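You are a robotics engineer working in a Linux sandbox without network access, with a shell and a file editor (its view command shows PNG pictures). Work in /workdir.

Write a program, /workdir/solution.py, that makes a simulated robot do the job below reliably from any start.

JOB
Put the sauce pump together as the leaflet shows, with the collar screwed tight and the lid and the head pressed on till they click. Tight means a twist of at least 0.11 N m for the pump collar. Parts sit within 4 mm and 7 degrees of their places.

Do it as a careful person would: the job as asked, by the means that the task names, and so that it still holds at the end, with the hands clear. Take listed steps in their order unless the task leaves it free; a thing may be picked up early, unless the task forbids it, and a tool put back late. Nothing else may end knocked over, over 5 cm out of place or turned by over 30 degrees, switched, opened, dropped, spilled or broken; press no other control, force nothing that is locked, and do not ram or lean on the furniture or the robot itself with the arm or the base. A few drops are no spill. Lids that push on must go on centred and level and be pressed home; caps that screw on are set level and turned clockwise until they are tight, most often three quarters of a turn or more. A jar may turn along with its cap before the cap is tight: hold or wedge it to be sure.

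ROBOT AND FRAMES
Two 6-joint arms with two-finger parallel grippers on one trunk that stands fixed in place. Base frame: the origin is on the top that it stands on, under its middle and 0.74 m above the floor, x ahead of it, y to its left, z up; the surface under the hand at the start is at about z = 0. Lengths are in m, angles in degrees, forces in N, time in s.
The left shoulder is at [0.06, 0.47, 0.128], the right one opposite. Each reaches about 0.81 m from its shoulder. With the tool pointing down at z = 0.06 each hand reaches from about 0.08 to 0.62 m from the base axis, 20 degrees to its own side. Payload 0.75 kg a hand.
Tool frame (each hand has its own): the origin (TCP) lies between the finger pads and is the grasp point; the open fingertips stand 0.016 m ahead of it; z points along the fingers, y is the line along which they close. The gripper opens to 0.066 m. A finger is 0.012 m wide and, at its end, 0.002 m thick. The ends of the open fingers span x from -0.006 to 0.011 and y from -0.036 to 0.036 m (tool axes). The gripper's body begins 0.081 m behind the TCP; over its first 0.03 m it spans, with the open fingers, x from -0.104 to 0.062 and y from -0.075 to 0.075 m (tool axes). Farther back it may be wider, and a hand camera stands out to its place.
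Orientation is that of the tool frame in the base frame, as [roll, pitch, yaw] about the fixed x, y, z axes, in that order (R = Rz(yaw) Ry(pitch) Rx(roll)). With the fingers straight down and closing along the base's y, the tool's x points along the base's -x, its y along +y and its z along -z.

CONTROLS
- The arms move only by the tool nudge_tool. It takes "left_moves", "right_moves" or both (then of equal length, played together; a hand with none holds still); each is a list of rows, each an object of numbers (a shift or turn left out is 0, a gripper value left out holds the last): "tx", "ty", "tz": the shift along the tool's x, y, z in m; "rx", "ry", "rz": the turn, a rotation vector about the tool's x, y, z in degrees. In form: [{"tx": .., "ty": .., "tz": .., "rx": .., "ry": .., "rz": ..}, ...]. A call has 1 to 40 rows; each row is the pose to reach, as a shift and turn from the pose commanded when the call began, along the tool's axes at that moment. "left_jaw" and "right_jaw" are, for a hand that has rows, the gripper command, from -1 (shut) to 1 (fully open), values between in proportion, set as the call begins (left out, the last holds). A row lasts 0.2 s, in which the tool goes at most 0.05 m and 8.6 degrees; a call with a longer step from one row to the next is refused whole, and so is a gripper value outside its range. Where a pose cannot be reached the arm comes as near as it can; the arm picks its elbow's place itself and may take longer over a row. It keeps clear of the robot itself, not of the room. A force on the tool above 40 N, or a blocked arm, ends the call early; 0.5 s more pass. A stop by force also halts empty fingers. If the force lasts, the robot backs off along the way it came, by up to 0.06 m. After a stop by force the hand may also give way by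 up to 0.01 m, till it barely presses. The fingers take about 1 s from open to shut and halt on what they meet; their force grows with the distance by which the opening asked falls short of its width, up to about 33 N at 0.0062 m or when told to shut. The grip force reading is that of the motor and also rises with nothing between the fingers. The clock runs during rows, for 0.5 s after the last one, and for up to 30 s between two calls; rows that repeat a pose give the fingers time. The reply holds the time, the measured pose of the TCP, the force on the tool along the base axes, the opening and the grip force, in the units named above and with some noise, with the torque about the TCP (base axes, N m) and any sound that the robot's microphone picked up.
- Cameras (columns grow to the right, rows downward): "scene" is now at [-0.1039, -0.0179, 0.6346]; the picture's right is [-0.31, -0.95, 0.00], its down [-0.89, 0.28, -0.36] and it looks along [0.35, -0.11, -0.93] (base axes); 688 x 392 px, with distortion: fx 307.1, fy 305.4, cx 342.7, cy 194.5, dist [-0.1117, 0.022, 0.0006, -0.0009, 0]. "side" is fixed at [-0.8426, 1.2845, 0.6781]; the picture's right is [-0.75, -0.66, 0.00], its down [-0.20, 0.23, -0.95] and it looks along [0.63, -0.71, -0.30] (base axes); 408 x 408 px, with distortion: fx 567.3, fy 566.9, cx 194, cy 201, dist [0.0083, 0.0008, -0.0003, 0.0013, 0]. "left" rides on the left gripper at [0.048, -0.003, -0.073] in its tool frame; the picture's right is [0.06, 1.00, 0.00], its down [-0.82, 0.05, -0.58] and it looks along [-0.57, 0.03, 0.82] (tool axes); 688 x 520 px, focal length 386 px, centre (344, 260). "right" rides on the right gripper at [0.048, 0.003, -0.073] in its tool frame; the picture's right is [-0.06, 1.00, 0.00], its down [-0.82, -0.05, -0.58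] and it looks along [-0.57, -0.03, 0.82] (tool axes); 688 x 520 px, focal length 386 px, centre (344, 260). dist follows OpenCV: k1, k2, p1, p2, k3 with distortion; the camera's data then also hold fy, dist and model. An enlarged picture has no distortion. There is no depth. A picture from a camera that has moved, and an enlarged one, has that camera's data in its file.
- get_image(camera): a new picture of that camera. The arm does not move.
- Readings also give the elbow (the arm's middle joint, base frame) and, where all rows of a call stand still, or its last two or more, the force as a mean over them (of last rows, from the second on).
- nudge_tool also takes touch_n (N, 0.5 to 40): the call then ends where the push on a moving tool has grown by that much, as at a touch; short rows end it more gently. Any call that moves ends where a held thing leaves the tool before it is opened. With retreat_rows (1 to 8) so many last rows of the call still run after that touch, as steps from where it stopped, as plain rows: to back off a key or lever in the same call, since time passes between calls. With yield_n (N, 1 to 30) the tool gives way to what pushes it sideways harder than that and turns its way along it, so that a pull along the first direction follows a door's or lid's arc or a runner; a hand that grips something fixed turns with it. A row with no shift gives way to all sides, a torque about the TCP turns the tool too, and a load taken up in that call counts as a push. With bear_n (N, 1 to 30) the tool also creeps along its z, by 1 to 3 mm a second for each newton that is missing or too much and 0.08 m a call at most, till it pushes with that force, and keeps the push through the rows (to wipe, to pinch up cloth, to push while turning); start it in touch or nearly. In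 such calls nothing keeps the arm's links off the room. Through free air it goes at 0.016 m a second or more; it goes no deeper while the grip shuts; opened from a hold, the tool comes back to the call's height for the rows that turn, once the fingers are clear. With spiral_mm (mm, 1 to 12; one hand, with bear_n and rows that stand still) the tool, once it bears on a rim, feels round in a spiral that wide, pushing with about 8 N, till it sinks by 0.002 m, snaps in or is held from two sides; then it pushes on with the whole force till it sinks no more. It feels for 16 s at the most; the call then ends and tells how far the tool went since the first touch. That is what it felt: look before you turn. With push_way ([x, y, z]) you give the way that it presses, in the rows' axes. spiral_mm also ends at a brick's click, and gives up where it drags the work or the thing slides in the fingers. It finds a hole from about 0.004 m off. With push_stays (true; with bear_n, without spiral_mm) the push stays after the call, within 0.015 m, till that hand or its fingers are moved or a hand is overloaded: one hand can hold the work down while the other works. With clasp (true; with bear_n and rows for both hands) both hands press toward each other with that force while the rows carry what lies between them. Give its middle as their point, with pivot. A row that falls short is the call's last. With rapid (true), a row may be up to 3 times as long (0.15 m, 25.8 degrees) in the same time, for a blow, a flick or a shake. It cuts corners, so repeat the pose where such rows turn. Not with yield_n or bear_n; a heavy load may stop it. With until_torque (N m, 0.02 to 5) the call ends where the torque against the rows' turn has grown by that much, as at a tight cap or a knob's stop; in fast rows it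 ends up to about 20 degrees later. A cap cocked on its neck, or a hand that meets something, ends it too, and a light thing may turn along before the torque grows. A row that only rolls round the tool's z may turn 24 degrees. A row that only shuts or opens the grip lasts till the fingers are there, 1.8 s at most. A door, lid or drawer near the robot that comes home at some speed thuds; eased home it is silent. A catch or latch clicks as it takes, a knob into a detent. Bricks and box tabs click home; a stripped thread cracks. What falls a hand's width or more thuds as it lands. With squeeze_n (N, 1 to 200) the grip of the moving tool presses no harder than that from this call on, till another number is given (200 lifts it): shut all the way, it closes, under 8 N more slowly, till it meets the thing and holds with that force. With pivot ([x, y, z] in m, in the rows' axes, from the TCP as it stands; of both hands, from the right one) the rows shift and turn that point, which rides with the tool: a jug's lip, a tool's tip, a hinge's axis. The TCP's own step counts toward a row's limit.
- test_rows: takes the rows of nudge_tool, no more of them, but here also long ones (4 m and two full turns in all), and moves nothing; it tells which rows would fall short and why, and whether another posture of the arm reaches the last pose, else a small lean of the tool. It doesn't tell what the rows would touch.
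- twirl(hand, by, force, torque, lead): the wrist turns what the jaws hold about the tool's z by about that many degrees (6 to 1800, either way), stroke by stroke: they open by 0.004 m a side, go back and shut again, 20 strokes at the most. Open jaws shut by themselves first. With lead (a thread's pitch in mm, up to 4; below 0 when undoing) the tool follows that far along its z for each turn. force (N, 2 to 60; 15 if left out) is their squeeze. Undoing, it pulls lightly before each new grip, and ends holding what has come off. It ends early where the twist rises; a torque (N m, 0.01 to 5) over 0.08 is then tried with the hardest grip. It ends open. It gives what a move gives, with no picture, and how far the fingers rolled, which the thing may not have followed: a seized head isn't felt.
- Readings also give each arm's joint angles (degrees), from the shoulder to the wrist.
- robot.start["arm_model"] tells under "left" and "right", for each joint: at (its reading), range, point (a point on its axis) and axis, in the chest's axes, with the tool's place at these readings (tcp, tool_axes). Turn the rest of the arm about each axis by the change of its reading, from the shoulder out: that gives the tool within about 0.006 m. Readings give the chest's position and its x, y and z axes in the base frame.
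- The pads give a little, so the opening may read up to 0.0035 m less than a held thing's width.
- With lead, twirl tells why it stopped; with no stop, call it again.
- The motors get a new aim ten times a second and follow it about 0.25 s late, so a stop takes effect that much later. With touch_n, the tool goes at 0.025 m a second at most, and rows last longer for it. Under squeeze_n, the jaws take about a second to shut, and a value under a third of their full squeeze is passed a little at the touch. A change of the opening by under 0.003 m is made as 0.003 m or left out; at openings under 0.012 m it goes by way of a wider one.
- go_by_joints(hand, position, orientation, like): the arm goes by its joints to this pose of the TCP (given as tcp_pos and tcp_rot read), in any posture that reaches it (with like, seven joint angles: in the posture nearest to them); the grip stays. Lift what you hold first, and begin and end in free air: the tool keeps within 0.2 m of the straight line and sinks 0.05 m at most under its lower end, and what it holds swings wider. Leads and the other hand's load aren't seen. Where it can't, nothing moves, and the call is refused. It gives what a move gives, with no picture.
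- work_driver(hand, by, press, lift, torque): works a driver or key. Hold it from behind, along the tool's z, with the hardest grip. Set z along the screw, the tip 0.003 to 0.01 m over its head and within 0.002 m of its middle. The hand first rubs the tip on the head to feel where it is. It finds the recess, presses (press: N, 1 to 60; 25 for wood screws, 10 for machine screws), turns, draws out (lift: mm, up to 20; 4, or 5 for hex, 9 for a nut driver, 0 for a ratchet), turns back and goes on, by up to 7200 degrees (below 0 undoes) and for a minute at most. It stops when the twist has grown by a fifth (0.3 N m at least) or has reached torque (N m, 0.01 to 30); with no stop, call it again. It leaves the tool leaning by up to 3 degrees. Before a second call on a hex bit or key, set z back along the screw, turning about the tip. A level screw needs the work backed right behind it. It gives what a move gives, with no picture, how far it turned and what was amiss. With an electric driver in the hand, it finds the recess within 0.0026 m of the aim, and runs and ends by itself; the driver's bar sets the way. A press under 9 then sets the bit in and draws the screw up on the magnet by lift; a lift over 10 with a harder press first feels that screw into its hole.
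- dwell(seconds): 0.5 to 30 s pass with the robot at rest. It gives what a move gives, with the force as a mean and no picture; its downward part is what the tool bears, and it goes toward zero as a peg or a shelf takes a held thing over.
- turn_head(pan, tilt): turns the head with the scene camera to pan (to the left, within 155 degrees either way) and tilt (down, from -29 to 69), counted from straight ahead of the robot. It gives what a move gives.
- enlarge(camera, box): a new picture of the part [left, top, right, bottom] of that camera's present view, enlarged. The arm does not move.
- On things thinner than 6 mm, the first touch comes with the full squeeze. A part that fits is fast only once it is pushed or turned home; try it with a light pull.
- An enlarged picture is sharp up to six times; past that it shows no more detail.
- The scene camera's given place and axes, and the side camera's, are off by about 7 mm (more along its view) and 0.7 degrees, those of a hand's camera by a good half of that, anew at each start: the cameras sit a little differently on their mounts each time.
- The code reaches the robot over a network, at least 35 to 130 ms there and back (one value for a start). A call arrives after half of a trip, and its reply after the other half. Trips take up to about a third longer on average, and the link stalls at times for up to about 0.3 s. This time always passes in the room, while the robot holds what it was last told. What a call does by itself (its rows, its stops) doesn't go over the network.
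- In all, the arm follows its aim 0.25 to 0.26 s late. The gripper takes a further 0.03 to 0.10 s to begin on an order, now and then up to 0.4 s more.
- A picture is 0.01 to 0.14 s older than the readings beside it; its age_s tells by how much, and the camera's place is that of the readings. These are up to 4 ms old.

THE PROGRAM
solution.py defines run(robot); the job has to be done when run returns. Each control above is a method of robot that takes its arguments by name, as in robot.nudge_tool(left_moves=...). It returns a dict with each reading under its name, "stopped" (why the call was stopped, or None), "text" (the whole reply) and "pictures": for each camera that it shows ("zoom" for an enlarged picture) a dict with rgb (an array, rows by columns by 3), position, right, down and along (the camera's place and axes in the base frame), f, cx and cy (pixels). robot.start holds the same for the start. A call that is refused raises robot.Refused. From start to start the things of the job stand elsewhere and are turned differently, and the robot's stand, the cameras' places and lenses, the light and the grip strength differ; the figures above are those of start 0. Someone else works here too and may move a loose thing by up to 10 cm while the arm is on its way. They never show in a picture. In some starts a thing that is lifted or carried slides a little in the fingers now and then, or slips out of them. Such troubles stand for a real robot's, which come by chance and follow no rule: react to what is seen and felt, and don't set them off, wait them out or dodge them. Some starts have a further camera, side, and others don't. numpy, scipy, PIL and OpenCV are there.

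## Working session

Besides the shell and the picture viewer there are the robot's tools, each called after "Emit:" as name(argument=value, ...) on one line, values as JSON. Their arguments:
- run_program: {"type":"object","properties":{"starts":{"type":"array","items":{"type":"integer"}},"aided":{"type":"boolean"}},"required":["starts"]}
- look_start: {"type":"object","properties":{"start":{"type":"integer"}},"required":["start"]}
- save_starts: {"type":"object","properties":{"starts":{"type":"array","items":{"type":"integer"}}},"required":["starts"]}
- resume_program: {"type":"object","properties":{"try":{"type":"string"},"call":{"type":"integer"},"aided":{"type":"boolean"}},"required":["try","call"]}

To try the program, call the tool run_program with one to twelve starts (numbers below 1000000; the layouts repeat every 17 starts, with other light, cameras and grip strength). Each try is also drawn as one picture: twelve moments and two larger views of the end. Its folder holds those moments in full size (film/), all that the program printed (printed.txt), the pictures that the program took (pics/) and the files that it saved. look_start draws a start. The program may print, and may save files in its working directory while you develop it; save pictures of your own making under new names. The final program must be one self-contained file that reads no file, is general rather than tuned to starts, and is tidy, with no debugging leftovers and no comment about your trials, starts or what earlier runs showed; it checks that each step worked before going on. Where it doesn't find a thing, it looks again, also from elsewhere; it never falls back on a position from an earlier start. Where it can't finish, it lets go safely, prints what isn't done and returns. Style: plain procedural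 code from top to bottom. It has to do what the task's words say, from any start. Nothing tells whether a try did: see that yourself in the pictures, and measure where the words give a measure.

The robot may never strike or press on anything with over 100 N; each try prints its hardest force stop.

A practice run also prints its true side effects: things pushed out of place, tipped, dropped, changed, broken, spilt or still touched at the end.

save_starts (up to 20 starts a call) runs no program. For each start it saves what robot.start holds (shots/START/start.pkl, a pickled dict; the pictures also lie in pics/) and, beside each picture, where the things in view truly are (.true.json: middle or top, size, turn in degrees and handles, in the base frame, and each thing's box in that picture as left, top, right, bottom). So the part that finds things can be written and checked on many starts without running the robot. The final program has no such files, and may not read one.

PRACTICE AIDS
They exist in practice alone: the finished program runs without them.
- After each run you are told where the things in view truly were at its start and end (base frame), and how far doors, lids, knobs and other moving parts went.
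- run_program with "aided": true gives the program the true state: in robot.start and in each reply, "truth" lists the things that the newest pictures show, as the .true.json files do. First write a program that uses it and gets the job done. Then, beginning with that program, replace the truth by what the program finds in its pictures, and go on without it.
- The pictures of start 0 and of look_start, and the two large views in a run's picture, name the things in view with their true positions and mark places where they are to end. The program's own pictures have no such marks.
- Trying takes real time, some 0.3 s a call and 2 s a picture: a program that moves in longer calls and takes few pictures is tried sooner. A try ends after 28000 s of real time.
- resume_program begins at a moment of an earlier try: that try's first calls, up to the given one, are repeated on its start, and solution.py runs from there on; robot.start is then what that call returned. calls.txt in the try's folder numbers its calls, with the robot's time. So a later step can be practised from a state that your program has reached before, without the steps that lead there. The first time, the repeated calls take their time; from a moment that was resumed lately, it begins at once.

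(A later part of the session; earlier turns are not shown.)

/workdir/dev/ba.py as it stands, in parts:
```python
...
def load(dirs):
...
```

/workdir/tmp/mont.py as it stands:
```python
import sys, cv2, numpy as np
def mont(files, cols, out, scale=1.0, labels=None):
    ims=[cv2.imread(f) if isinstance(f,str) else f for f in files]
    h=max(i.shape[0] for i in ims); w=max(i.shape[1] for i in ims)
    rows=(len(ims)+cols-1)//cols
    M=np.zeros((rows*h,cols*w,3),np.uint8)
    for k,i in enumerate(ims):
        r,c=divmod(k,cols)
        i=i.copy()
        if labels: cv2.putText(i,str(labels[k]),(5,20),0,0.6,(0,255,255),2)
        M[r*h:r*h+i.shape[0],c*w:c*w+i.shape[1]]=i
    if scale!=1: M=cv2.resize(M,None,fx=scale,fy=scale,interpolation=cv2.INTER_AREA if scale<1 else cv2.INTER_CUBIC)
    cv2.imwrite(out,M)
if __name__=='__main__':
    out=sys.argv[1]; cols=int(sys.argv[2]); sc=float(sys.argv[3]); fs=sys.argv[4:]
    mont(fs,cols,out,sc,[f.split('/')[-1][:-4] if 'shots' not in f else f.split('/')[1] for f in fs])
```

```bash
cd /workdir; cat dev/vis0.py; cat dev/fing.py | head -80; cat dev/spr.py | head -60
```

```text
import numpy as np, cv2, pickle
from scipy.spatial.transform import Rotation as Rot
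from scipy.spatial import ConvexHull
from scipy.ndimage import gaussian_filter1d
MM=0.001
def pose(p=(0,0,0),R=np.eye(3)):
    T=np.eye(4); T[:3,:3]=R; T[:3,3]=p; return T
inv=np.linalg.inv
def apply(T,P): return np.asarray(P)@T[:3,:3].T+T[:3,3]
def unit(v): return v/(np.linalg.norm(v,axis=-1,keepdims=True)+1e-12)
def turn(v): return Rot.from_rotvec(v).as_matrix()
PROFILE={
 'pot':[(0,0),(62,0),(62,9),(48.5,10),(48.5,118),(45.5,118),(45.5,12),(0,12)],
 'lid':[(15.5,17),(49,17),(49,0),(52.5,0),(52.5,20),(19.5,20),(19.5,40),(15.5,40),(15.5,17)],
 'barrel':[(0,0),(14.5,0),(14.5,117),(19.5,117),(19.5,120),(14.5,120),(14.5,130),(11.5,130),(11.5,12),(0,12)],
 'plunger':[(0,0),(10.5,0),(10.5,22),(6,22),(6,98.5),(4.5,100),(0,100)],
 'collar':[(7,32),(20,32),(20,0),(24.5,0),(24.5,34),(22.5,36),(7,36),(7,32)],
 'head':[(0,14),(6.5,14),(6.5,0),(11,0),(11,14),(19,14),(19,28),(16,31),(0,31)],
}
TUBE={'head':(np.array([(19,0,22),(55,0,20),(64,0,10)])*MM,4.5*MM)}
def blocked_by_profile(profile,P,eye):
    pr=np.array(profile)*MM; r0,z0=pr[:-1].T; r1,z1=pr[1:].T
    d=eye-P; L=np.linalg.norm(d,axis=1,keepdims=True); d=d/L
    flat=np.abs(z1-z0)<1e-6
    with np.errstate(all='ignore'):
        t=(z0-P[:,2:])/d[:,2:]
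        r=np.hypot(P[:,:1]+t*d[:,:1],P[:,1:2]+t*d[:,1:2])
        hit=flat&(t>1e-4)&(t<L)&((r-r0)*(r-r1)<0)
        k=(r1-r0)/(z1-z0); m=r0+k*(P[:,2:]-z0); n=k*d[:,2:]
        a=(d[:,:2]**2).sum(1,keepdims=True)-n*n; b=(P[:,:2]*d[:,:2]).sum(1,keepdims=True)-m*n; c=(P[:,:2]**2).sum(1,keepdims=True)-m*m
        for s in (1,-1):
            t=(-b+s*np.sqrt(b*b-a*c))/a; z=P[:,2:]+t*d[:,2:]
            hit|=~flat&(t>1e-4)&(t<L)&((z-z0)*(z-z1)<0)
    return hit.any(1)
def outline(name,eye,step):
    pr=np.array(PROFILE[name])*MM; seg=np.diff(pr,axis=0); nrm=unit(seg[:,::-1]*[1,-1])
    P,D,N,I=[],[],[],[]
    def add(r,z,a,dr,dt,dz,n,ids):
        c,s=np.cos(a),np.sin(a); o=np.ones_like(c*r*z)
        P.append(np.c_[r*c*o,r*s*o,z*o]); D.append(np.c_[(dr*c-dt*s)*o,(dr*s+dt*c)*o,dz*o]); N.append(np.c_[n[0]*c*o,n[0]*s*o,n[1]*o]); I.append(ids)
    for i,(r,z) in enumerate(pr[:-1]):
        if r>0:
            a=np.linspace(0,2*np.pi,max(8,int(2*np.pi*r/step)),endpoint=False)
            add(r,z,a,0,1,0,unit(nrm[i]+nrm[i-1]),np.tile([i,0],(len(a),1)))
        n=nrm[i]
        if n[0]>0.2:
            c=(n@pr[i]-n[1]*eye[2])/(n[0]*np.hypot(*eye[:2])+1e-9)
            k=int(np.linalg.norm(seg[i])*np.hypot(*eye[:2])/np.linalg.norm(eye)/step)
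            if abs(c)<1 and k:
                u=(np.arange(k)+0.5)/k
                for s in (1,-1):
                    add(r+u*seg[i,0],z+u*seg[i,1],np.arctan2(eye[1],eye[0])+s*np.arccos(c),seg[i,0],0,seg[i,1],n,np.c_[np.full(k,i),u])
    if name in TUBE:
        line,r=TUBE[name]
        for j,(a,b) in enumerate(zip(line,line[1:])):
            k=int(np.linalg.norm(b-a)/step)+1; u=(np.arange(k)+0.5)/k
            C=a+u[:,None]*(b-a); n=unit(np.cross(b-a,eye-C))
            for s in (1,-1):
                P.append(C+s*r*n); D.append(np.tile(b-a,(k,1))); N.append(s*n); I.append(np.c_[np.full(k,100+j),u])
    return np.vstack(P),unit(np.vstack(D)),np.vstack(N),np.vstack(I)
def hull(points): return ConvexHull(points).equations
def blocked_by_hull(eq,P,eye,margin=0):
    a=P@eq[:,:3].T+eq[:,3]-margin; b=(eye-P)@eq[:,:3].T
    with np.errstate(all='ignore'): t=-a/b
    return np.where(b<0,t,0).max(1).clip(0)<np.where(b>0,t,1).min(1).clip(None,1)
FINGER=np.array([(-6,0,16),(7,0,16),(-6,2,16),(7,2,16),(-22,0,-50),(25,0,-50),(-22,28,-50),(25,28,-50),(-22,0,-80),(25,0,-80),(-22,30,-80),(25,30,-80)])*MM
def finger_hulls(w): return [hull((FINGER+[0,w/2,0])*[1,s,1]) for s in (1,-1)]
FR={}
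def world(n):
    p,T=FR[n]; return T if p is None else world(p)@T
def chain(n): return [] if n is None else [n]+chain(FR[n][0])
def cam_pose(p): return pose(p['position'],Rot.from_matrix(np.c_[p['right'],p['down'],p['along']]).as_matrix())
def make_view(p,frame):
    img=np.sqrt(p['rgb'].astype(np.float32)+6)*16
    img=cv2.GaussianBlur(img,(0,0),1.0)
    gx=cv2.Sobel(img,cv2.CV_32F,1,0,ksize=1)/2; gy=cv2.Sobel(img,cv2.CV_32F,0,1,ksize=1)/2
    return dict(frame=frame,f=p['f'],c=np.array([p['cx'],p['cy']])-0.5,rgb=p['rgb'],img=img,gx=gx,gy=gy,hulls=[])
def project(v,P):
    C=apply(inv(world(v['frame'])),P); return v['f']*C[...,:2]/np.maximum(C[...,2:],1e-3)+v['c']
def model_points(v,names,spacing=6,others=None):
    Tc=world(v['frame']); eye=Tc[:3,3]; out=[]
    h,w=v['rgb'].shape[:2]
    for n in names:
        T=world(n); e=apply(inv(T),eye)
        P,D,N,I=outline(n,e,max(spacing*np.linalg.norm(e)/v['f'],0.0012))
        X=apply(T,P); p=project(v,X); Xo=apply(T,P+0.0003*N)
        ok=(p>3).all(1)&(p<[w-4,h-4]).all(1)
        for m in (others or PROFILE):
            if m in FR and ok.any():
                Ti=inv(world(m)); ok[ok]=~blocked_by_profile(PROFILE[m],apply(Ti,Xo[ok]),apply(Ti,eye))
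        for fr,eq,mg in v['hulls']:
            Ti=inv(world(fr)); ok&=~blocked_by_hull(eq,apply(Ti,X),apply(Ti,eye),mg)
        ok&=X[:,2]>{'plunger':0.029}.get(n,-1) if FR[n][0] is None else True
        t=unit(project(v,X+1e-4*D@T[:3,:3].T)-p)
        out.append(dict(name=n,X=X[ok],p=p[ok],n=t[ok,::-1]*[1,-1],I=I[ok],P=P[ok],N=N[ok]))
    return out
def jacobian(v,m,free):
    Tc=world(v['frame']); C=apply(inv(Tc),m['X']); z=C[:,2]
    A=np.zeros((len(z),2,3)); A[:,0,0]=A[:,1,1]=v['f']/z; A[:,:,2]=-v['f']*C[:,:2]/z[:,None]**2
    A=A@Tc[:3,:3].T
    J=[]
    for n,sig in free.items():
        s=(n in chain(m['name']))-(n in chain(v['frame']))
        B=np.eye(3) if FR[n][0] is None else world(FR[n][0])[:3,:3]
        arm=m['X']-world(n)[:3,3]
        J.append(s*np.concatenate([A@B,np.cross(arm[:,None],A)@B],2)*sig)
    return np.concatenate(J,2)
def nudge(free,base,x):
    for k,(n,sig) in enumerate(free.items()):
        d=x[6*k:6*k+6]*sig; T=base[n]
        FR[n]=(FR[n][0],pose(T[:3,3]+d[:3],turn(d[3:])@T[:3,:3]))
def edge_maps(v):
    if 'maps' not in v:
        gx,gy=v['gx'],v['gy']
        a,b,c=(gx*gx).sum(2),(gx*gy).sum(2),(gy*gy).sum(2)
        g=np.sqrt(a+c); th=0.5*np.arctan2(2*b,a-c); v['floor']=max(1.5,1.5*np.median(g))
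        s=g*g/(g*g+(2.5*v['floor'])**2)
        v['maps']=np.stack([s*(np.cos(th-k*np.pi/12)**2)**12-0.12*s for k in range(12)]).astype(np.float32)
    return v['maps']
def search(v,ms,free,x0,rng,count=3000):
    J=np.vstack([jacobian(v,m,free) for m in ms]); p=np.vstack([m['p'] for m in ms]); n=np.vstack([m['n'] for m in ms])
    pick=rng.permutation(len(p))[:250]; J,p,n=J[pick],p[pick],n[pick]
    b=np.round(np.arctan2(n[:,1],n[:,0])*12/np.pi).astype(int)%12
    U,S,Vt=np.linalg.svd(J.reshape(-1,J.shape[2])/np.sqrt(len(p)),full_matrices=False)
    maps=edge_maps(v); h,w=maps.shape[1:]
    X=rng.normal(size=(count,J.shape[2]))*1.3; X[0]=x0; blur=max(1.5,S[0]/12)
    X[1:]=((X[1:]-x0)@Vt.T*(S>blur))@Vt+x0
    while True:
        k=max(1,int(blur/1.5))
        M=np.stack([cv2.GaussianBlur(cv2.resize(m,(w//k,h//k),interpolation=cv2.INTER_AREA),(0,0),blur/k) for m in maps])
        M=np.sqrt(M.clip(0)+0.005)
        q=(p+((X-x0)@J.reshape(-1,J.shape[2]).T).reshape(len(X),-1,2)+0.5)/k
        sc=M[b,q[...,1].astype(int).clip(0,h//k-1),q[...,0].astype(int).clip(0,w//k-1)].mean(1)
        sc=sc/sc.max()-0.004*(X*X).sum(1)
        best=X[np.argsort(-sc)[:40]]
        if blur<=1.5: return best[0]
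        X=np.repeat(best,40,0); noise=(rng.normal(size=(len(X),len(S)))*np.minimum(0.8*blur/(S+1e-9),0.5)*(S>0.5))@Vt; noise[::40]=0; X=X+noise
        blur=max(1.5,blur*0.65) if blur>1.7 else blur-0.1
def edge_profiles(v,p,n,R):
    s=np.arange(-R-1,R+1.25,0.5); t=n[:,::-1]*[1,-1]; acc=0
    for o in (-2,0,2):
        q=(p[:,None]+o*t[:,None]+s[None,:,None]*n[:,None]).astype(np.float32)
        acc=acc+cv2.remap(v['img'],q[...,0],q[...,1],cv2.INTER_LINEAR,borderMode=cv2.BORDER_REPLICATE)/3
    g=np.linalg.norm(acc[:,2:]-acc[:,:-2],axis=2)
    l,c,r=g[:,:-2],g[:,1:-1],g[:,2:]
    peak=(c>=l)&(c>r)&(c>1.2)
    at=s[2:-2]+0.25*np.clip((l-r)/np.minimum(l-2*c+r,-1e-6),-1,1)
    return at,peak*c*c/(c*c+16)
def fit(views,names,free,coarse=True,scales=(3,2,1.3,0.9,0.7)):
    free={n:np.r_[np.broadcast_to(s[0],3)*MM,np.radians(np.broadcast_to(s[1],3))] for n,s in free.items()}
    base={n:FR[n][1].copy() for n in free}; x=np.zeros(6*len(free)); rng=np.random.default_rng(0)
    if coarse:
        for v in views:
            ms=model_points(v,names)
            if sum(len(m['p']) for m in ms)>20: x=search(v,ms,free,x,rng); nudge(free,base,x)
    for sg in scales:
        rows=[]
        for v in views:
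            for m in model_points(v,names):
                if len(m['p']):
                    m['at'],m['w']=edge_profiles(v,m['p'],m['n'],int(3*sg+1)); m['J']=np.einsum('ij,ijk->ik',m['n'],jacobian(v,m,free)); m['v']=v; rows.append(m)
        if not rows: return []
        at,w0,J=(np.vstack([m[k] for m in rows]) for k in ('at','w','J')); dx=np.zeros_like(x)
        for it in range(8):
            w=w0*np.exp(-0.5*((at-(J@dx)[:,None])/sg)**2); w/=w.sum(1,keepdims=True)+0.15
            W=w.sum(1)/(2*sg)**2
            dx=np.linalg.solve(J.T@(J*W[:,None])+np.eye(len(x)),J.T@((w*at).sum(1)/(2*sg)**2)-x)
        x=x+dx; nudge(free,base,x)
    for m in rows:
        d=m['at']-(m['J']@dx)[:,None]; w=m['w']*np.exp(-0.5*(d/1.5)**2); k=w.argmax(1); i=np.arange(len(k))
        m['d']=d[i,k]; m['q']=w[i,k]
    return rows
def overlay(v,names,scale=1,rows=None):
    im=cv2.resize(v['rgb'][:,:,::-1],None,fx=scale,fy=scale,interpolation=cv2.INTER_CUBIC)
    for m in model_points(v,names,8):
        for p in m['p']: cv2.circle(im,tuple(int(a) for a in ((p+0.5)*scale-0.5)*8),8,(0,255,0),-1,cv2.LINE_AA,3)
    return im
import sys; sys.path[:0]=['/workdir/dev','/workdir/tmp']
from vis0 import *; import vis0, base0; from mont import mont
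np.set_printoptions(precision=2,suppress=True,linewidth=170)
s=dict(ax=9.6,az=15.7,bx=-0.8,bz=15.7,cx=-10.2,dx=17.5,oy=1.0,ex=17.5,ey=12.)
def lines(s,w):
    g=s; A=(g['ax'],0,g['az']); B=(g['bx'],0,g['bz']); C=(g['cx'],0,-40); D=(g['dx'],0,-25); A2=(g['ax'],g['oy'],g['az']); E=(g['ex'],g['ey'],-25)
    L=np.array([(A,B),(B,C),(A,D),(A2,E)],float)*MM+[0,w/2,0]
    return np.concatenate([L,L*[1,-1,1]])
CNT=[10,40,20,30]*2
def pts(s,w):
    L=lines(s,w); P=[];D=[]
    for (a,b),k in zip(L,CNT):
        u=(np.arange(k)+0.5)/k; P.append(a+u[:,None]*(b-a)); D.append(np.tile(unit(b-a),(k,1)))
    return np.vstack(P),np.vstack(D)
def mp(v,names,spacing=6,others=None):
    P,D=pts(s,v['w']); p=project(v,P); t=unit(project(v,P+1e-4*D)-p); ok=(p>3).all(1)&(p<[684,516]).all(1)
    return [dict(name='tool',X=P[ok],p=p[ok],n=t[ok,::-1]*[1,-1],ok=ok)]
vis0.model_points=mp
FR['tool']=(None,np.eye(4)); V=[]
import glob
for d in sorted(glob.glob('/workdir/shots/*')):
    st=pickle.load(open(d+'/start.pkl','rb'))
    for h in ('left','right'):
        p=st['pictures'][h]; n=d[15:]+h; FR[n]=(None,inv(base0.read_pose(st,h))@cam_pose(p)); v=make_view(p,n); v['w']=st[h+'_width']; v['M']=FR[n][1].copy(); V.append(v)

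print(np.mean([v['M'] for v in V[::2]],0).round(5).tolist(),np.mean([v['M'] for v in V[1::2]],0).round(5).tolist())
keys=list(s)
for rnd in range(1,3):
  for v in V: FR[v['frame']]=(None,v['M'].copy()); fit([v],[],{v['frame']:(4,0.4)},scales=(6,4,3,2))
  for sg in [8,6,4,3,2,1.5,1,1][rnd*2:]:
    n=len(keys)+6*len(V); H=np.zeros((n,n)); b=np.zeros(n); qq=[]
    for k,v in enumerate(V):
        m=mp(v,[])[0]; at,w0=edge_profiles(v,m['p'],m['n'],int(3*sg+1)); w=w0*np.exp(-0.5*(at/sg)**2); qq.append(w.max(1).mean()); w/=w.sum(1,keepdims=True)+0.15
        J=np.einsum('ij,ijk->ik',m['n'],jacobian(v,m,{v['frame']:np.ones(6)*1e-3}))
        Js=np.array([((project(v,pts({**s,q:s[q]+0.1},v['w'])[0][m['ok']])-m['p'])*m['n']).sum(1)/0.1 for q in keys]).T
        J=np.c_[Js,J]; idx=np.r_[np.arange(len(keys)),len(keys)+6*k+np.arange(6)]
        H[np.ix_(idx,idx)]+=J.T@(J*w.sum(1)[:,None])/4; b[idx]+=J.T@(w*at).sum(1)/4
        pr=np.r_[[1/16]*3,[1/49]*3]; H[idx[-6:],idx[-6:]]+=pr; T=FR[v['frame']][1]
        b[idx[-6:]]-=pr*1000*np.r_[(T-v['M'])[:3,3],Rot.from_matrix(T[:3,:3]@v['M'][:3,:3].T).as_rotvec()]
    dx=np.linalg.solve(H+0.01*np.eye(n),b)
    for j,q in enumerate(keys): s[q]+=dx[j]
    f={v['frame']:np.ones(6)*1e-3 for v in V}; nudge(f,{k:FR[k][1].copy() for k in f},dx[len(keys):])
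  print({k:round(float(x),2) for k,x in s.items()},np.mean(qq),np.min(qq))
E=np.array([np.r_[(FR[v['frame']][1]-v['M'])[:3,3]*1000,Rot.from_matrix(FR[v['frame']][1][:3,:3]@v['M'][:3,:3].T).as_rotvec(degrees=True)] for v in V])
print(E[::2].mean(0),E[::2].std(0),E[1::2].mean(0),E[1::2].std(0),np.abs(E).max(0))
for v,e in zip(V,E):
    if v['frame'] in('1left','1right','18left','18right'): print(v['frame'],e)
ims=[]
for v in V[:4]:
    im=(255*(v['rgb'][:,:,::-1]/255.)**0.6).astype(np.uint8).copy()
    for p in mp(v,[])[0]['p']: cv2.circle(im,tuple(int(a) for a in p*8),8,(0,255,0),-1,cv2.LINE_AA,3)
    ims.append(im[100:])
mont(ims,2,'/workdir/tmp/a.png')
import sys; sys.path[:0]=['/workdir/dev','/workdir/tmp']
from vis0 import *; import vis0, base0, json; from mont import mont
from PIL import Image
np.set_printoptions(precision=2,suppress=True,linewidth=170)
def helix(s):
    t=np.linspace(0,s['n'],int(s['n']*16)); z=np.interp(t,[0,s['e'],s['n']-s['e'],s['n']],[s['z0'],s['z1'],75-s['z1'],75-s['z0']])-37.5; a=2*np.pi*(t-s['n']/2)*s['hand']
    return np.c_[s['R']*np.cos(a),s['R']*np.sin(a),z]*MM
s=dict(n=11,e=1,z0=0.8,z1=2.6,R=9.6,r=0.8,hand=1)
def mp(v,names,spacing=6,others=None):
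    T=world('spring'); eye=apply(inv(T),world(v['frame'])[:3,3]); L=helix(s); C=(L[1:]+L[:-1])/2; D=np.diff(L,axis=0); n=unit(np.cross(D,eye-C))
    X=apply(T,np.r_[C+n*s['r']*MM,C-n*s['r']*MM]); D=np.r_[D,D]@T[:3,:3].T; p=project(v,X); t=unit(project(v,X+0.01*D)-p)
    return [dict(name='spring',X=X,p=p,n=t[:,::-1]*[1,-1])]
vis0.model_points=mp
def pic(f):
    p=json.load(open(f+'.json')); p['rgb']=np.array(Image.open(f+'.png').convert('RGB')); return p
cases=[('runs/003_start0/pics/006_zoom',pose([0.083,-0.262,0.0105],turn([0,0,np.radians(1)])@turn([0,np.pi/2,0]))),('runs/003_start13/pics/006_zoom',pose([0.143,-0.141,0.0375]))]
V=[]
for k,(f,T) in enumerate(cases):
    p=pic(f); FR['c%d'%k]=(None,cam_pose(p)); V.append(make_view(p,'c%d'%k))
def score(full=True):
    out=[]
    for v,(f,T) in zip(V,cases):
        best=(0,)
        for ph in (np.arange(0,360,45) if full else [0]):
            FR['spring']=(None,T@pose(R=turn([0,0,np.radians(ph)])) if full else v['T'].copy())
            rows=fit([v],['spring'],{'spring':(6,3) if full else (2,4)},coarse=full); q=(rows[0]['q']*np.exp(-0.5*rows[0]['d']**2/0.8**2)).mean()
            if q>best[0]: best=(q,world('spring'))
        v['T']=best[1]; out.append(best[0])
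    return np.array(out)
res=[]
for hand in (1,-1):
  for n in (10,11,12):
    s.update(n=n,hand=hand); q=score(); res.append((q.sum(),n,hand)); print(hand,n,q)
_,n,hand=max(res); s.update(n=n,hand=hand); q=score().sum()
for it in range(4):
  for k,d in dict(z0=0.3,z1=0.4,R=0.15,r=0.1,e=0.2,n=0.15).items():
    for sg in (1,-1):
        old=[v['T'] for v in V]; s[k]+=sg*d; q1=score(False).sum()
        if q1>q: q=q1
        else:
            s[k]-=sg*d
            for v,T in zip(V,old): v['T']=T
print(s,q)
ims=[]
for v in V:
    FR['spring']=(None,v['T']); im=cv2.resize(v['rgb'][:,:,::-1],None,fx=3,fy=3,interpolation=cv2.INTER_CUBIC)
    for p in mp(v,[])[0]['p']: cv2.circle(im,tuple(int(a) for a in ((p+.5)*3-.5)*8),10,(0,255,0),-1,cv2.LINE_AA,3)
    ims.append(im[230:960,750:1350])
mont(ims+[cv2.imread('/workdir/tmp/b.png')[:420,:688]],3,'/workdir/tmp/a.png')
```

View /workdir/start0/pics/000_scene.png

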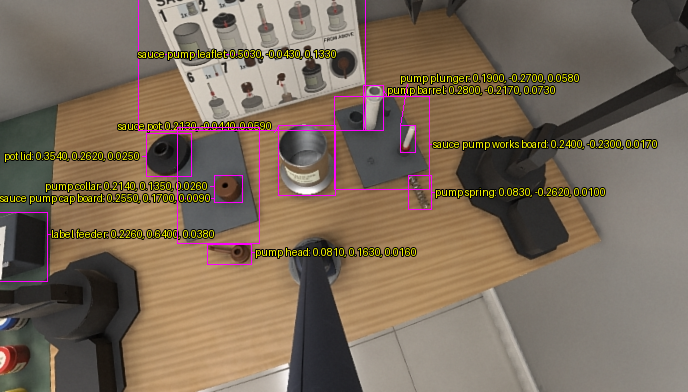

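```bash
cd /workdir; ls runs/003_start0/pics runs/003_start13/pics runs/002_start0/pics runs/004_start13/pics| head -120; cat runs/003_start0/calls.txt | head -30; cat solution.py | tail -60
```

```text
runs/002_start0/pics:
000_left.json
000_left.png
000_right.json
000_right.png
000_scene.json
000_scene.png
000_side.json
000_side.png
002_scene.json
002_scene.png
003_zoom.json
003_zoom.png
004_zoom.json
004_zoom.png
005_zoom.json
005_zoom.png
006_zoom.json
006_zoom.png
007_zoom.json
007_zoom.png

runs/003_start0/pics:
000_left.json
000_left.png
000_right.json
000_right.png
000_scene.json
000_scene.png
000_side.json
000_side.png
002_scene.json
002_scene.png
003_zoom.json
003_zoom.png
004_zoom.json
004_zoom.png
005_zoom.json
005_zoom.png
006_zoom.json
006_zoom.png
007_zoom.json
007_zoom.png
008_zoom.json
008_zoom.png
009_zoom.json
009_zoom.png
010_zoom.json
010_zoom.png

runs/003_start13/pics:
000_left.json
000_left.png
000_right.json
000_right.png
000_scene.json
000_scene.png
000_side.json
000_side.png
002_scene.json
002_scene.png
003_zoom.json
003_zoom.png
004_zoom.json
004_zoom.png
005_zoom.json
005_zoom.png
006_zoom.json
006_zoom.png
007_zoom.json
007_zoom.png
008_zoom.json
008_zoom.png
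009_zoom.json
009_zoom.png
010_zoom.json
010_zoom.png

runs/004_start13/pics:
000_left.json
000_left.png
000_right.json
000_right.png
000_scene.json
000_scene.png
000_side.json
000_side.png
1 1.3 s turn_head
2 1.4 s get_image
3 1.5 s enlarge
4 1.6 s enlarge
5 1.8 s enlarge
6 2.0 s enlarge
7 2.1 s enlarge
8 2.2 s enlarge
9 2.3 s enlarge
10 2.4 s enlarge
    if np.abs(e).max()>2 or r['stopped']: print('DEV',h,np.degrees(q).round(1),e.round(1),r['stopped'])
    return r
def proj(p, X):
    d=np.array(X)-p['position']
    c=np.array([d@p['right'],d@p['down'],d@p['along']])
    x,y=c[:2]/c[2]
    if 'dist' in p:
        k1,k2,p1,p2,k3=p['dist']; r2=x*x+y*y; s=1+k1*r2+k2*r2*r2
        x,y=x*s+2*p1*x*y+p2*(r2+2*x*x), y*s+p1*(r2+2*y*y)+2*p2*x*y
    return np.array([p['f']*x+p['cx'],p.get('fy',p['f'])*y+p['cy']])
def keep(tag,r,state=None):
    LOG.append(dict(tag=tag,r=r,state=state,cmd={k:v.copy() for k,v in CMD.items()}))
def cam_aim(h,target,dist,az,tilt,roll=0):
    R=aim([0,0,0],az,tilt,roll)[:3,:3]
    c=np.array([0.048,0,-0.073]); a=np.array([-0.30,0,0.954])
    return T_of(np.array(target)-R@(c+a*dist),R)
def ok(h,T):
    qs=[q for q in ik(h,T) if q[4]>np.radians(18)]
    if not qs: return False
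    q=qs[0]
    if h=='right' and q[1]<np.radians(-29): return False
    for k in np.linspace(0,1,12):
        X=fk(h,Q[h]+(q-Q[h])*k)
        P=X@np.array([[0,0,0.016,1],[-0.104,0,-0.08,1],[-0.104,0,-0.13,1],[0.03,0.075,-0.08,1],[0.03,-0.075,-0.08,1],[0,0,-0.2,1]]).T
        if P[2].min()<(0.15 if h=='right' else 0.075) or P[0].max()>0.42 or np.hypot(P[0],P[1]).min()<0.11: return False
        if np.any((np.hypot(P[0]-0.2,P[1]+0.03)<0.1)&(P[2]<0.14)): return False
    return True
def plan(robot,tr):
    rng=np.random.default_rng(0)
    for h,names in (('right',['sauce pot']*10+['pump barrel']*3+['pump plunger']*2+['pump spring']*2),('left',['sauce pot']*9+['pot lid']*3+['pump collar']*2+['pump head']*3)):
        for n in names:
            for k in range(3000):
                az=-SIDE[h]*70+rng.uniform(-70,70); tilt=rng.uniform(0,65); roll=rng.choice([0,180])+rng.uniform(-40,40)
                T=cam_aim(h,tr[n]+[0,0,0.02],rng.uniform(0.15,0.26),az,tilt,roll)
                if ok(h,T): break
            else: print('none',n); continue
            yield h,n,T
        yield h,None,aim([0.3,0.38*SIDE[h],0.28],-30*SIDE[h],10)
def run(robot):
    s=robot.start
    for h in ('left','right'): CMD[h]=read_pose(s,h); Q[h]=joints(s,h)
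    tr={t['name']:np.array(t['centre']) for t in s['truth']}
    t=time.time()
    r=robot.turn_head(pan=0,tilt=58)
    st=goq(robot,'left',aim([0.3,0.38,0.28],-30,10))
    st=goq(robot,'right',aim([0.3,-0.38,0.28],30,10))
    r=robot.get_image(camera='scene'); keep('scene',r,st); sp=r['pictures']['scene']
    tr.update({t['name']:np.array(t['centre']) for t in r['truth']})
    for n in ('sauce pot','pot lid','pump collar','pump head','pump barrel','pump plunger','pump spring'):
        u,v=proj(sp,tr[n]); keep('z '+n,robot.enlarge(camera='scene', box=[int(u-56),int(v-32),int(u+56),int(v+32)]),st)
    for h,n,T in plan(robot,tr):
        qq=[q for q in ik(h,T) if q[4]>0][0]; 
        st=goq(robot,h,T)
        if st['stopped']: return
        r=robot.get_image(camera=h); keep(n,r,st)
        if n not in (None,'sauce pot'):
            u,v=proj(r['pictures'][h],tr[n]); u=np.clip(u,150,538); v=np.clip(v,115,405)
            keep('hz '+n,robot.enlarge(camera=h, box=[int(u-150),int(v-113),int(u+150),int(v+113)]),st)
    print(time.time()-t)
    pickle.dump(LOG,open('log.pkl','wb'))
```

```bash
cd /workdir; for s in $(seq 0 16); do python3 - <<EOF
import json,glob
d={}
for f in sorted(glob.glob('shots/$s/pics/*.true.json')):
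    j=json.load(open(f))
    for t in (j if isinstance(j,list) else j.get('things',j)):
        d[t['name']]=t
print($s,' | '.join('%s %s y%s t%s'%(n.replace('sauce ','').replace('pump ',''),[round(1000*x) for x in t.get('centre',[])],t.get('yaw'),t.get('tilt','')) for n,t in d.items() if ('pump' in n or 'pot' in n) and 'leaf' not in n))
EOF
done
```

```text
0 pot [213, -44, 59] y-116.0 t0 | barrel [280, -217, 73] y-38.0 t0 | spring [83, -262, 10] y-89.0 t90 | plunger [190, -270, 58] y-90.0 t0 | pot lid [354, 262, 25] y166.0 t6 | collar [214, 135, 26] y-112.0 t0 | head [81, 163, 16] y-26.0 t180 | works board [240, -230, 17] y-90.0 t0 | cap board [255, 170, 9] y-90.0 t0
1 pot [205, -33, 59] y126.0 t0 | barrel [330, -182, 73] y55.0 t0 | spring [273, -284, 46] y-174.0 t0 | plunger [196, -282, 58] y-81.0 t0 | pot lid [316, 193, 28] y73.0 t0 | collar [133, 210, 26] y162.0 t0 | head [147, 126, 24] y-111.0 t0 | cap board [255, 170, 9] y-90.0 t0 | works board [239, -235, 17] y-81.0 t0
2 pot [183, -50, 59] y-68.0 t0 | barrel [209, -176, 73] y159.0 t0 | spring [213, -348, 10] y-178.0 t90 | plunger [190, -270, 58] y-90.0 t0 | pot lid [298, 118, 28] y106.0 t0 | collar [163, 265, 23] y131.0 t13 | head [87, 176, 13] y-131.0 t90 | works board [240, -230, 17] y-90.0 t0 | cap board [255, 170, 9] y-90.0 t0
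3 pot [202, -40, 59] y-59.0 t0 | barrel [323, -70, 16] y179.0 t88 | spring [81, -273, 10] y-90.0 t90 | plunger [190, -270, 58] y-90.0 t0 | pot lid [321, 186, 28] y-84.0 t0 | collar [220, 189, 26] y-95.0 t0 | head [146, 326, 16] y78.0 t180 | cap board [255, 170, 9] y-90.0 t0 | works board [240, -230, 17] y-90.0 t0
4 pot [262, -2, 59] y104.0 t0 | barrel [275, -115, 32] y25.0 t72 | spring [369, -119, 10] y153.0 t90 | plunger [203, -303, 58] y-85.0 t0 | pot lid [315, 170, 28] y-90.0 t0 | collar [117, 205, 23] y130.0 t14 | head [186, 128, 24] y-90.0 t0 | works board [249, -258, 17] y-85.0 t0 | cap board [255, 170, 9] y-90.0 t0
5 pot [236, -30, 59] y33.0 t0 | barrel [374, -257, 73] y-113.0 t0 | spring [200, -177, 46] y49.0 t0 | plunger [240, -270, 58] y-90.0 t0 | pot lid [378, 196, 28] y-175.0 t0 | collar [206, 210, 26] y-117.0 t0 | head [235, 128, 24] y-90.0 t0 | cap board [305, 170, 9] y-90.0 t0 | works board [290, -230, 17] y-90.0 t0
6 pot [219, -21, 59] y-135.0 t0 | barrel [352, -196, 73] y-164.0 t0 | spring [240, -316, 46] y-35.0 t0 | plunger [204, -297, 58] y-97.0 t0 | pot lid [293, 164, 28] y-34.0 t0 | collar [161, 258, 24] y22.0 t17 | head [125, 143, 24] y-108.0 t0 | cap board [255, 170, 9] y-90.0 t0 | works board [259, -263, 17] y-97.0 t0
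7 pot [157, -35, 59] y-39.0 t0 | barrel [246, -385, 16] y2.0 t88 | spring [-14, -137, 10] y-107.0 t90 | plunger [90, -270, 58] y-90.0 t0 | pot lid [197, 249, 28] y92.0 t0 | collar [37, 249, 23] y-170.0 t13 | head [83, 120, 24] y-164.0 t0 | works board [140, -230, 17] y-90.0 t0
8 pot [166, -43, 59] y-171.0 t0 | barrel [318, -283, 73] y-44.0 t0 | spring [295, -104, 10] y-174.0 t90 | plunger [173, -260, 58] y-94.0 t0 | pot lid [285, 228, 28] y10.0 t0 | collar [153, 258, 23] y-44.0 t13 | head [128, 162, 24] y-69.0 t0 | cap board [251, 156, 9] y-95.0 t0 | works board [226, -223, 17] y-94.0 t0
9 pot [184, -50, 59] y75.0 t0 | barrel [371, -384, 16] y20.0 t88 | spring [152, -174, 46] y-57.0 t0 | plunger [190, -270, 58] y-90.0 t0 | pot lid [315, 170, 28] y-90.0 t0 | collar [137, 207, 26] y-62.0 t0 | head [126, 116, 24] y-79.0 t0 | works board [240, -230, 17] y-90.0 t0 | cap board [255, 170, 9] y-90.0 t0
10 pot [227, -56, 59] y-15.0 t0 | barrel [313, -304, 73] y114.0 t0 | spring [153, -232, 46] y146.0 t0 | plunger [179, -286, 58] y-92.0 t0 | pot lid [311, 203, 28] y12.0 t0 | collar [354, 79, 24] y-19.0 t15 | head [265, 38, 16] y-59.0 t180 | works board [230, -248, 17] y-92.0 t0 | cap board [255, 170, 9] y-90.0 t0
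11 pot [259, -29, 59] y170.0 t0 | barrel [325, -204, 73] y106.0 t0 | spring [182, -114, 10] y26.0 t90 | plunger [194, -273, 58] y-79.0 t0 | pot lid [303, 246, 28] y110.0 t0 | collar [173, 246, 26] y86.0 t0 | head [60, 155, 16] y-8.0 t180 | cap board [255, 170, 9] y-90.0 t0 | works board [236, -224, 17] y-79.0 t0
12 pot [181, -34, 59] y-16.0 t0 | barrel [329, -160, 73] y-22.0 t0 | spring [276, -175, 46] y58.0 t0 | plunger [185, -271, 58] y-93.0 t0 | pot lid [323, 141, 28] y8.0 t0 | collar [270, 264, 23] y-128.0 t14 | head [186, 128, 24] y-90.0 t0 | cap board [255, 170, 9] y-90.0 t0 | works board [237, -233, 17] y-93.0 t0
13 pot [145, -13, 59] y-94.0 t0 | barrel [219, -164, 73] y90.0 t0 | spring [143, -141, 38] y170.0 t0 | plunger [138, -284, 58] y-88.0 t0 | pot lid [272, 213, 28] y84.0 t0 | collar [96, 228, 26] y115.0 t0 | head [133, 115, 24] y-18.0 t0 | works board [187, -242, 17] y-88.0 t0 | cap board [205, 170, 9] y-90.0 t0
14 pot [181, -52, 59] y-4.0 t0 | barrel [137, -206, 73] y117.0 t0 | spring [373, -353, 10] y-175.0 t90 | plunger [190, -270, 58] y-90.0 t0 | pot lid [305, 195, 28] y16.0 t0 | collar [189, 211, 26] y-87.0 t0 | head [98, 221, 18] y-98.0 t14 | works board [240, -230, 17] y-90.0 t0 | cap board [251, 172, 9] y-87.0 t0
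15 pot [196, -34, 59] y153.0 t0 | barrel [292, -168, 73] y-86.0 t0 | spring [231, -259, 46] y-149.0 t0 | plunger [177, -273, 58] y-95.0 t0 | pot lid [315, 170, 28] y-90.0 t0 | collar [122, 248, 22] y133.0 t11 | head [70, 135, 16] y-146.0 t180 | works board [231, -238, 17] y-95.0 t0 | cap board [255, 170, 9] y-90.0 t0
16 pot [274, -58, 59] y-88.0 t0 | barrel [361, -169, 73] y-59.0 t0 | spring [417, -349, 10] y1.0 t90 | plunger [290, -270, 58] y-90.0 t0 | pot lid [357, 224, 28] y89.0 t0 | collar [217, 248, 23] y151.0 t13 | head [332, 105, 17] y-162.0 t2 | cap board [351, 176, 9] y-93.0 t0 | works board [340, -230, 17] y-90.0 t0
```

```bash
cd /workdir; python3 tmp/mont.py tmp/a.png 3 1 runs/002_start0/pics/00[2-7]_*.png; python3 tmp/mont.py tmp/b.png 3 0.9 runs/003_start13/pics/0{03,04,05,06,07,08,09,10}_zoom.png; python3 - <<EOF
import json
j=json.load(open('shots/0/pics/000_scene.true.json'))
print(j)
EOF
```

```text
{'time_s': 0.0, 'things': [{'name': 'sauce pot', 'centre': [0.213, -0.044, 0.059], 'size': [0.124, 0.124, 0.118], 'yaw': -116.0, 'tilt': 0, 'foot_top_z': [0.0, 0.118], 'box': [278, 125, 335, 195]}, {'name': 'pump barrel', 'centre': [0.28, -0.217, 0.073], 'size': [0.039, 0.039, 0.13], 'yaw': -38.0, 'tilt': 0, 'foot_top_z': [0.008, 0.138], 'box': [363, 85, 383, 130]}, {'name': 'valve ball', 'centre': [0.237, -0.319, 0.007], 'size': [0.013, 0.013, 0.013], 'yaw': 14.0, 'tilt': 0, 'foot_top_z': [0.0, 0.013]}, {'name': 'pump spring', 'centre': [0.083, -0.262, 0.01], 'size': [0.021, 0.021, 0.075], 'yaw': -89.0, 'tilt': 90, 'foot_top_z': [-0.004, 0.023], 'box': [408, 175, 431, 209]}, {'name': 'pump plunger', 'centre': [0.19, -0.27, 0.058], 'size': [0.021, 0.021, 0.1], 'yaw': -90.0, 'tilt': 0, 'foot_top_z': [0.008, 0.108], 'box': [400, 125, 415, 152]}, {'name': 'pot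 lid', 'centre': [0.354, 0.262, 0.025], 'size': [0.105, 0.105, 0.04], 'yaw': 166.0, 'tilt': 6, 'foot_top_z': [-0.001, 0.051], 'box': [146, 133, 191, 176]}, {'name': 'pump collar', 'centre': [0.214, 0.135, 0.026], 'size': [0.05, 0.05, 0.036], 'yaw': -112.0, 'tilt': 0, 'foot_top_z': [0.008, 0.044], 'box': [214, 175, 242, 202]}, {'name': 'pump head', 'centre': [0.081, 0.163, 0.016], 'size': [0.038, 0.087, 0.031], 'yaw': -26.0, 'tilt': 180, 'foot_top_z': [0.0, 0.031], 'box': [207, 244, 251, 264]}, {'name': 'sauce pump works board', 'centre': [0.24, -0.23, 0.017], 'size': [0.16, 0.22, 0.033], 'yaw': -90.0, 'tilt': 0, 'foot_top_z': [0.0, 0.033], 'box': [334, 96, 429, 189]}, {'name': 'label feeder', 'centre': [0.226, 0.64, 0.038], 'size': [0.12, 0.118, 0.075], 'yaw': -90.0, 'tilt': 0, 'foot_top_z': [0.0, 0.075], 'box': [-17, 212, 47, 281]}, {'name': 'sauce pump leaflet', 'centre': [0.503, -0.043, 0.133], 'size': [0.42, 0.193, 0.265], 'yaw': -89.0, 'tilt': 0, 'foot_top_z': [0.0, 0.265], 'box': [138, -23, 365, 130]}, {'name': 'sauce pump cap board', 'centre': [0.255, 0.17, 0.009], 'size': [0.16, 0.25, 0.018], 'yaw': -90.0, 'tilt': 0, 'foot_top_z': [0.0, 0.018], 'box': [177, 127, 259, 243]}]}
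```

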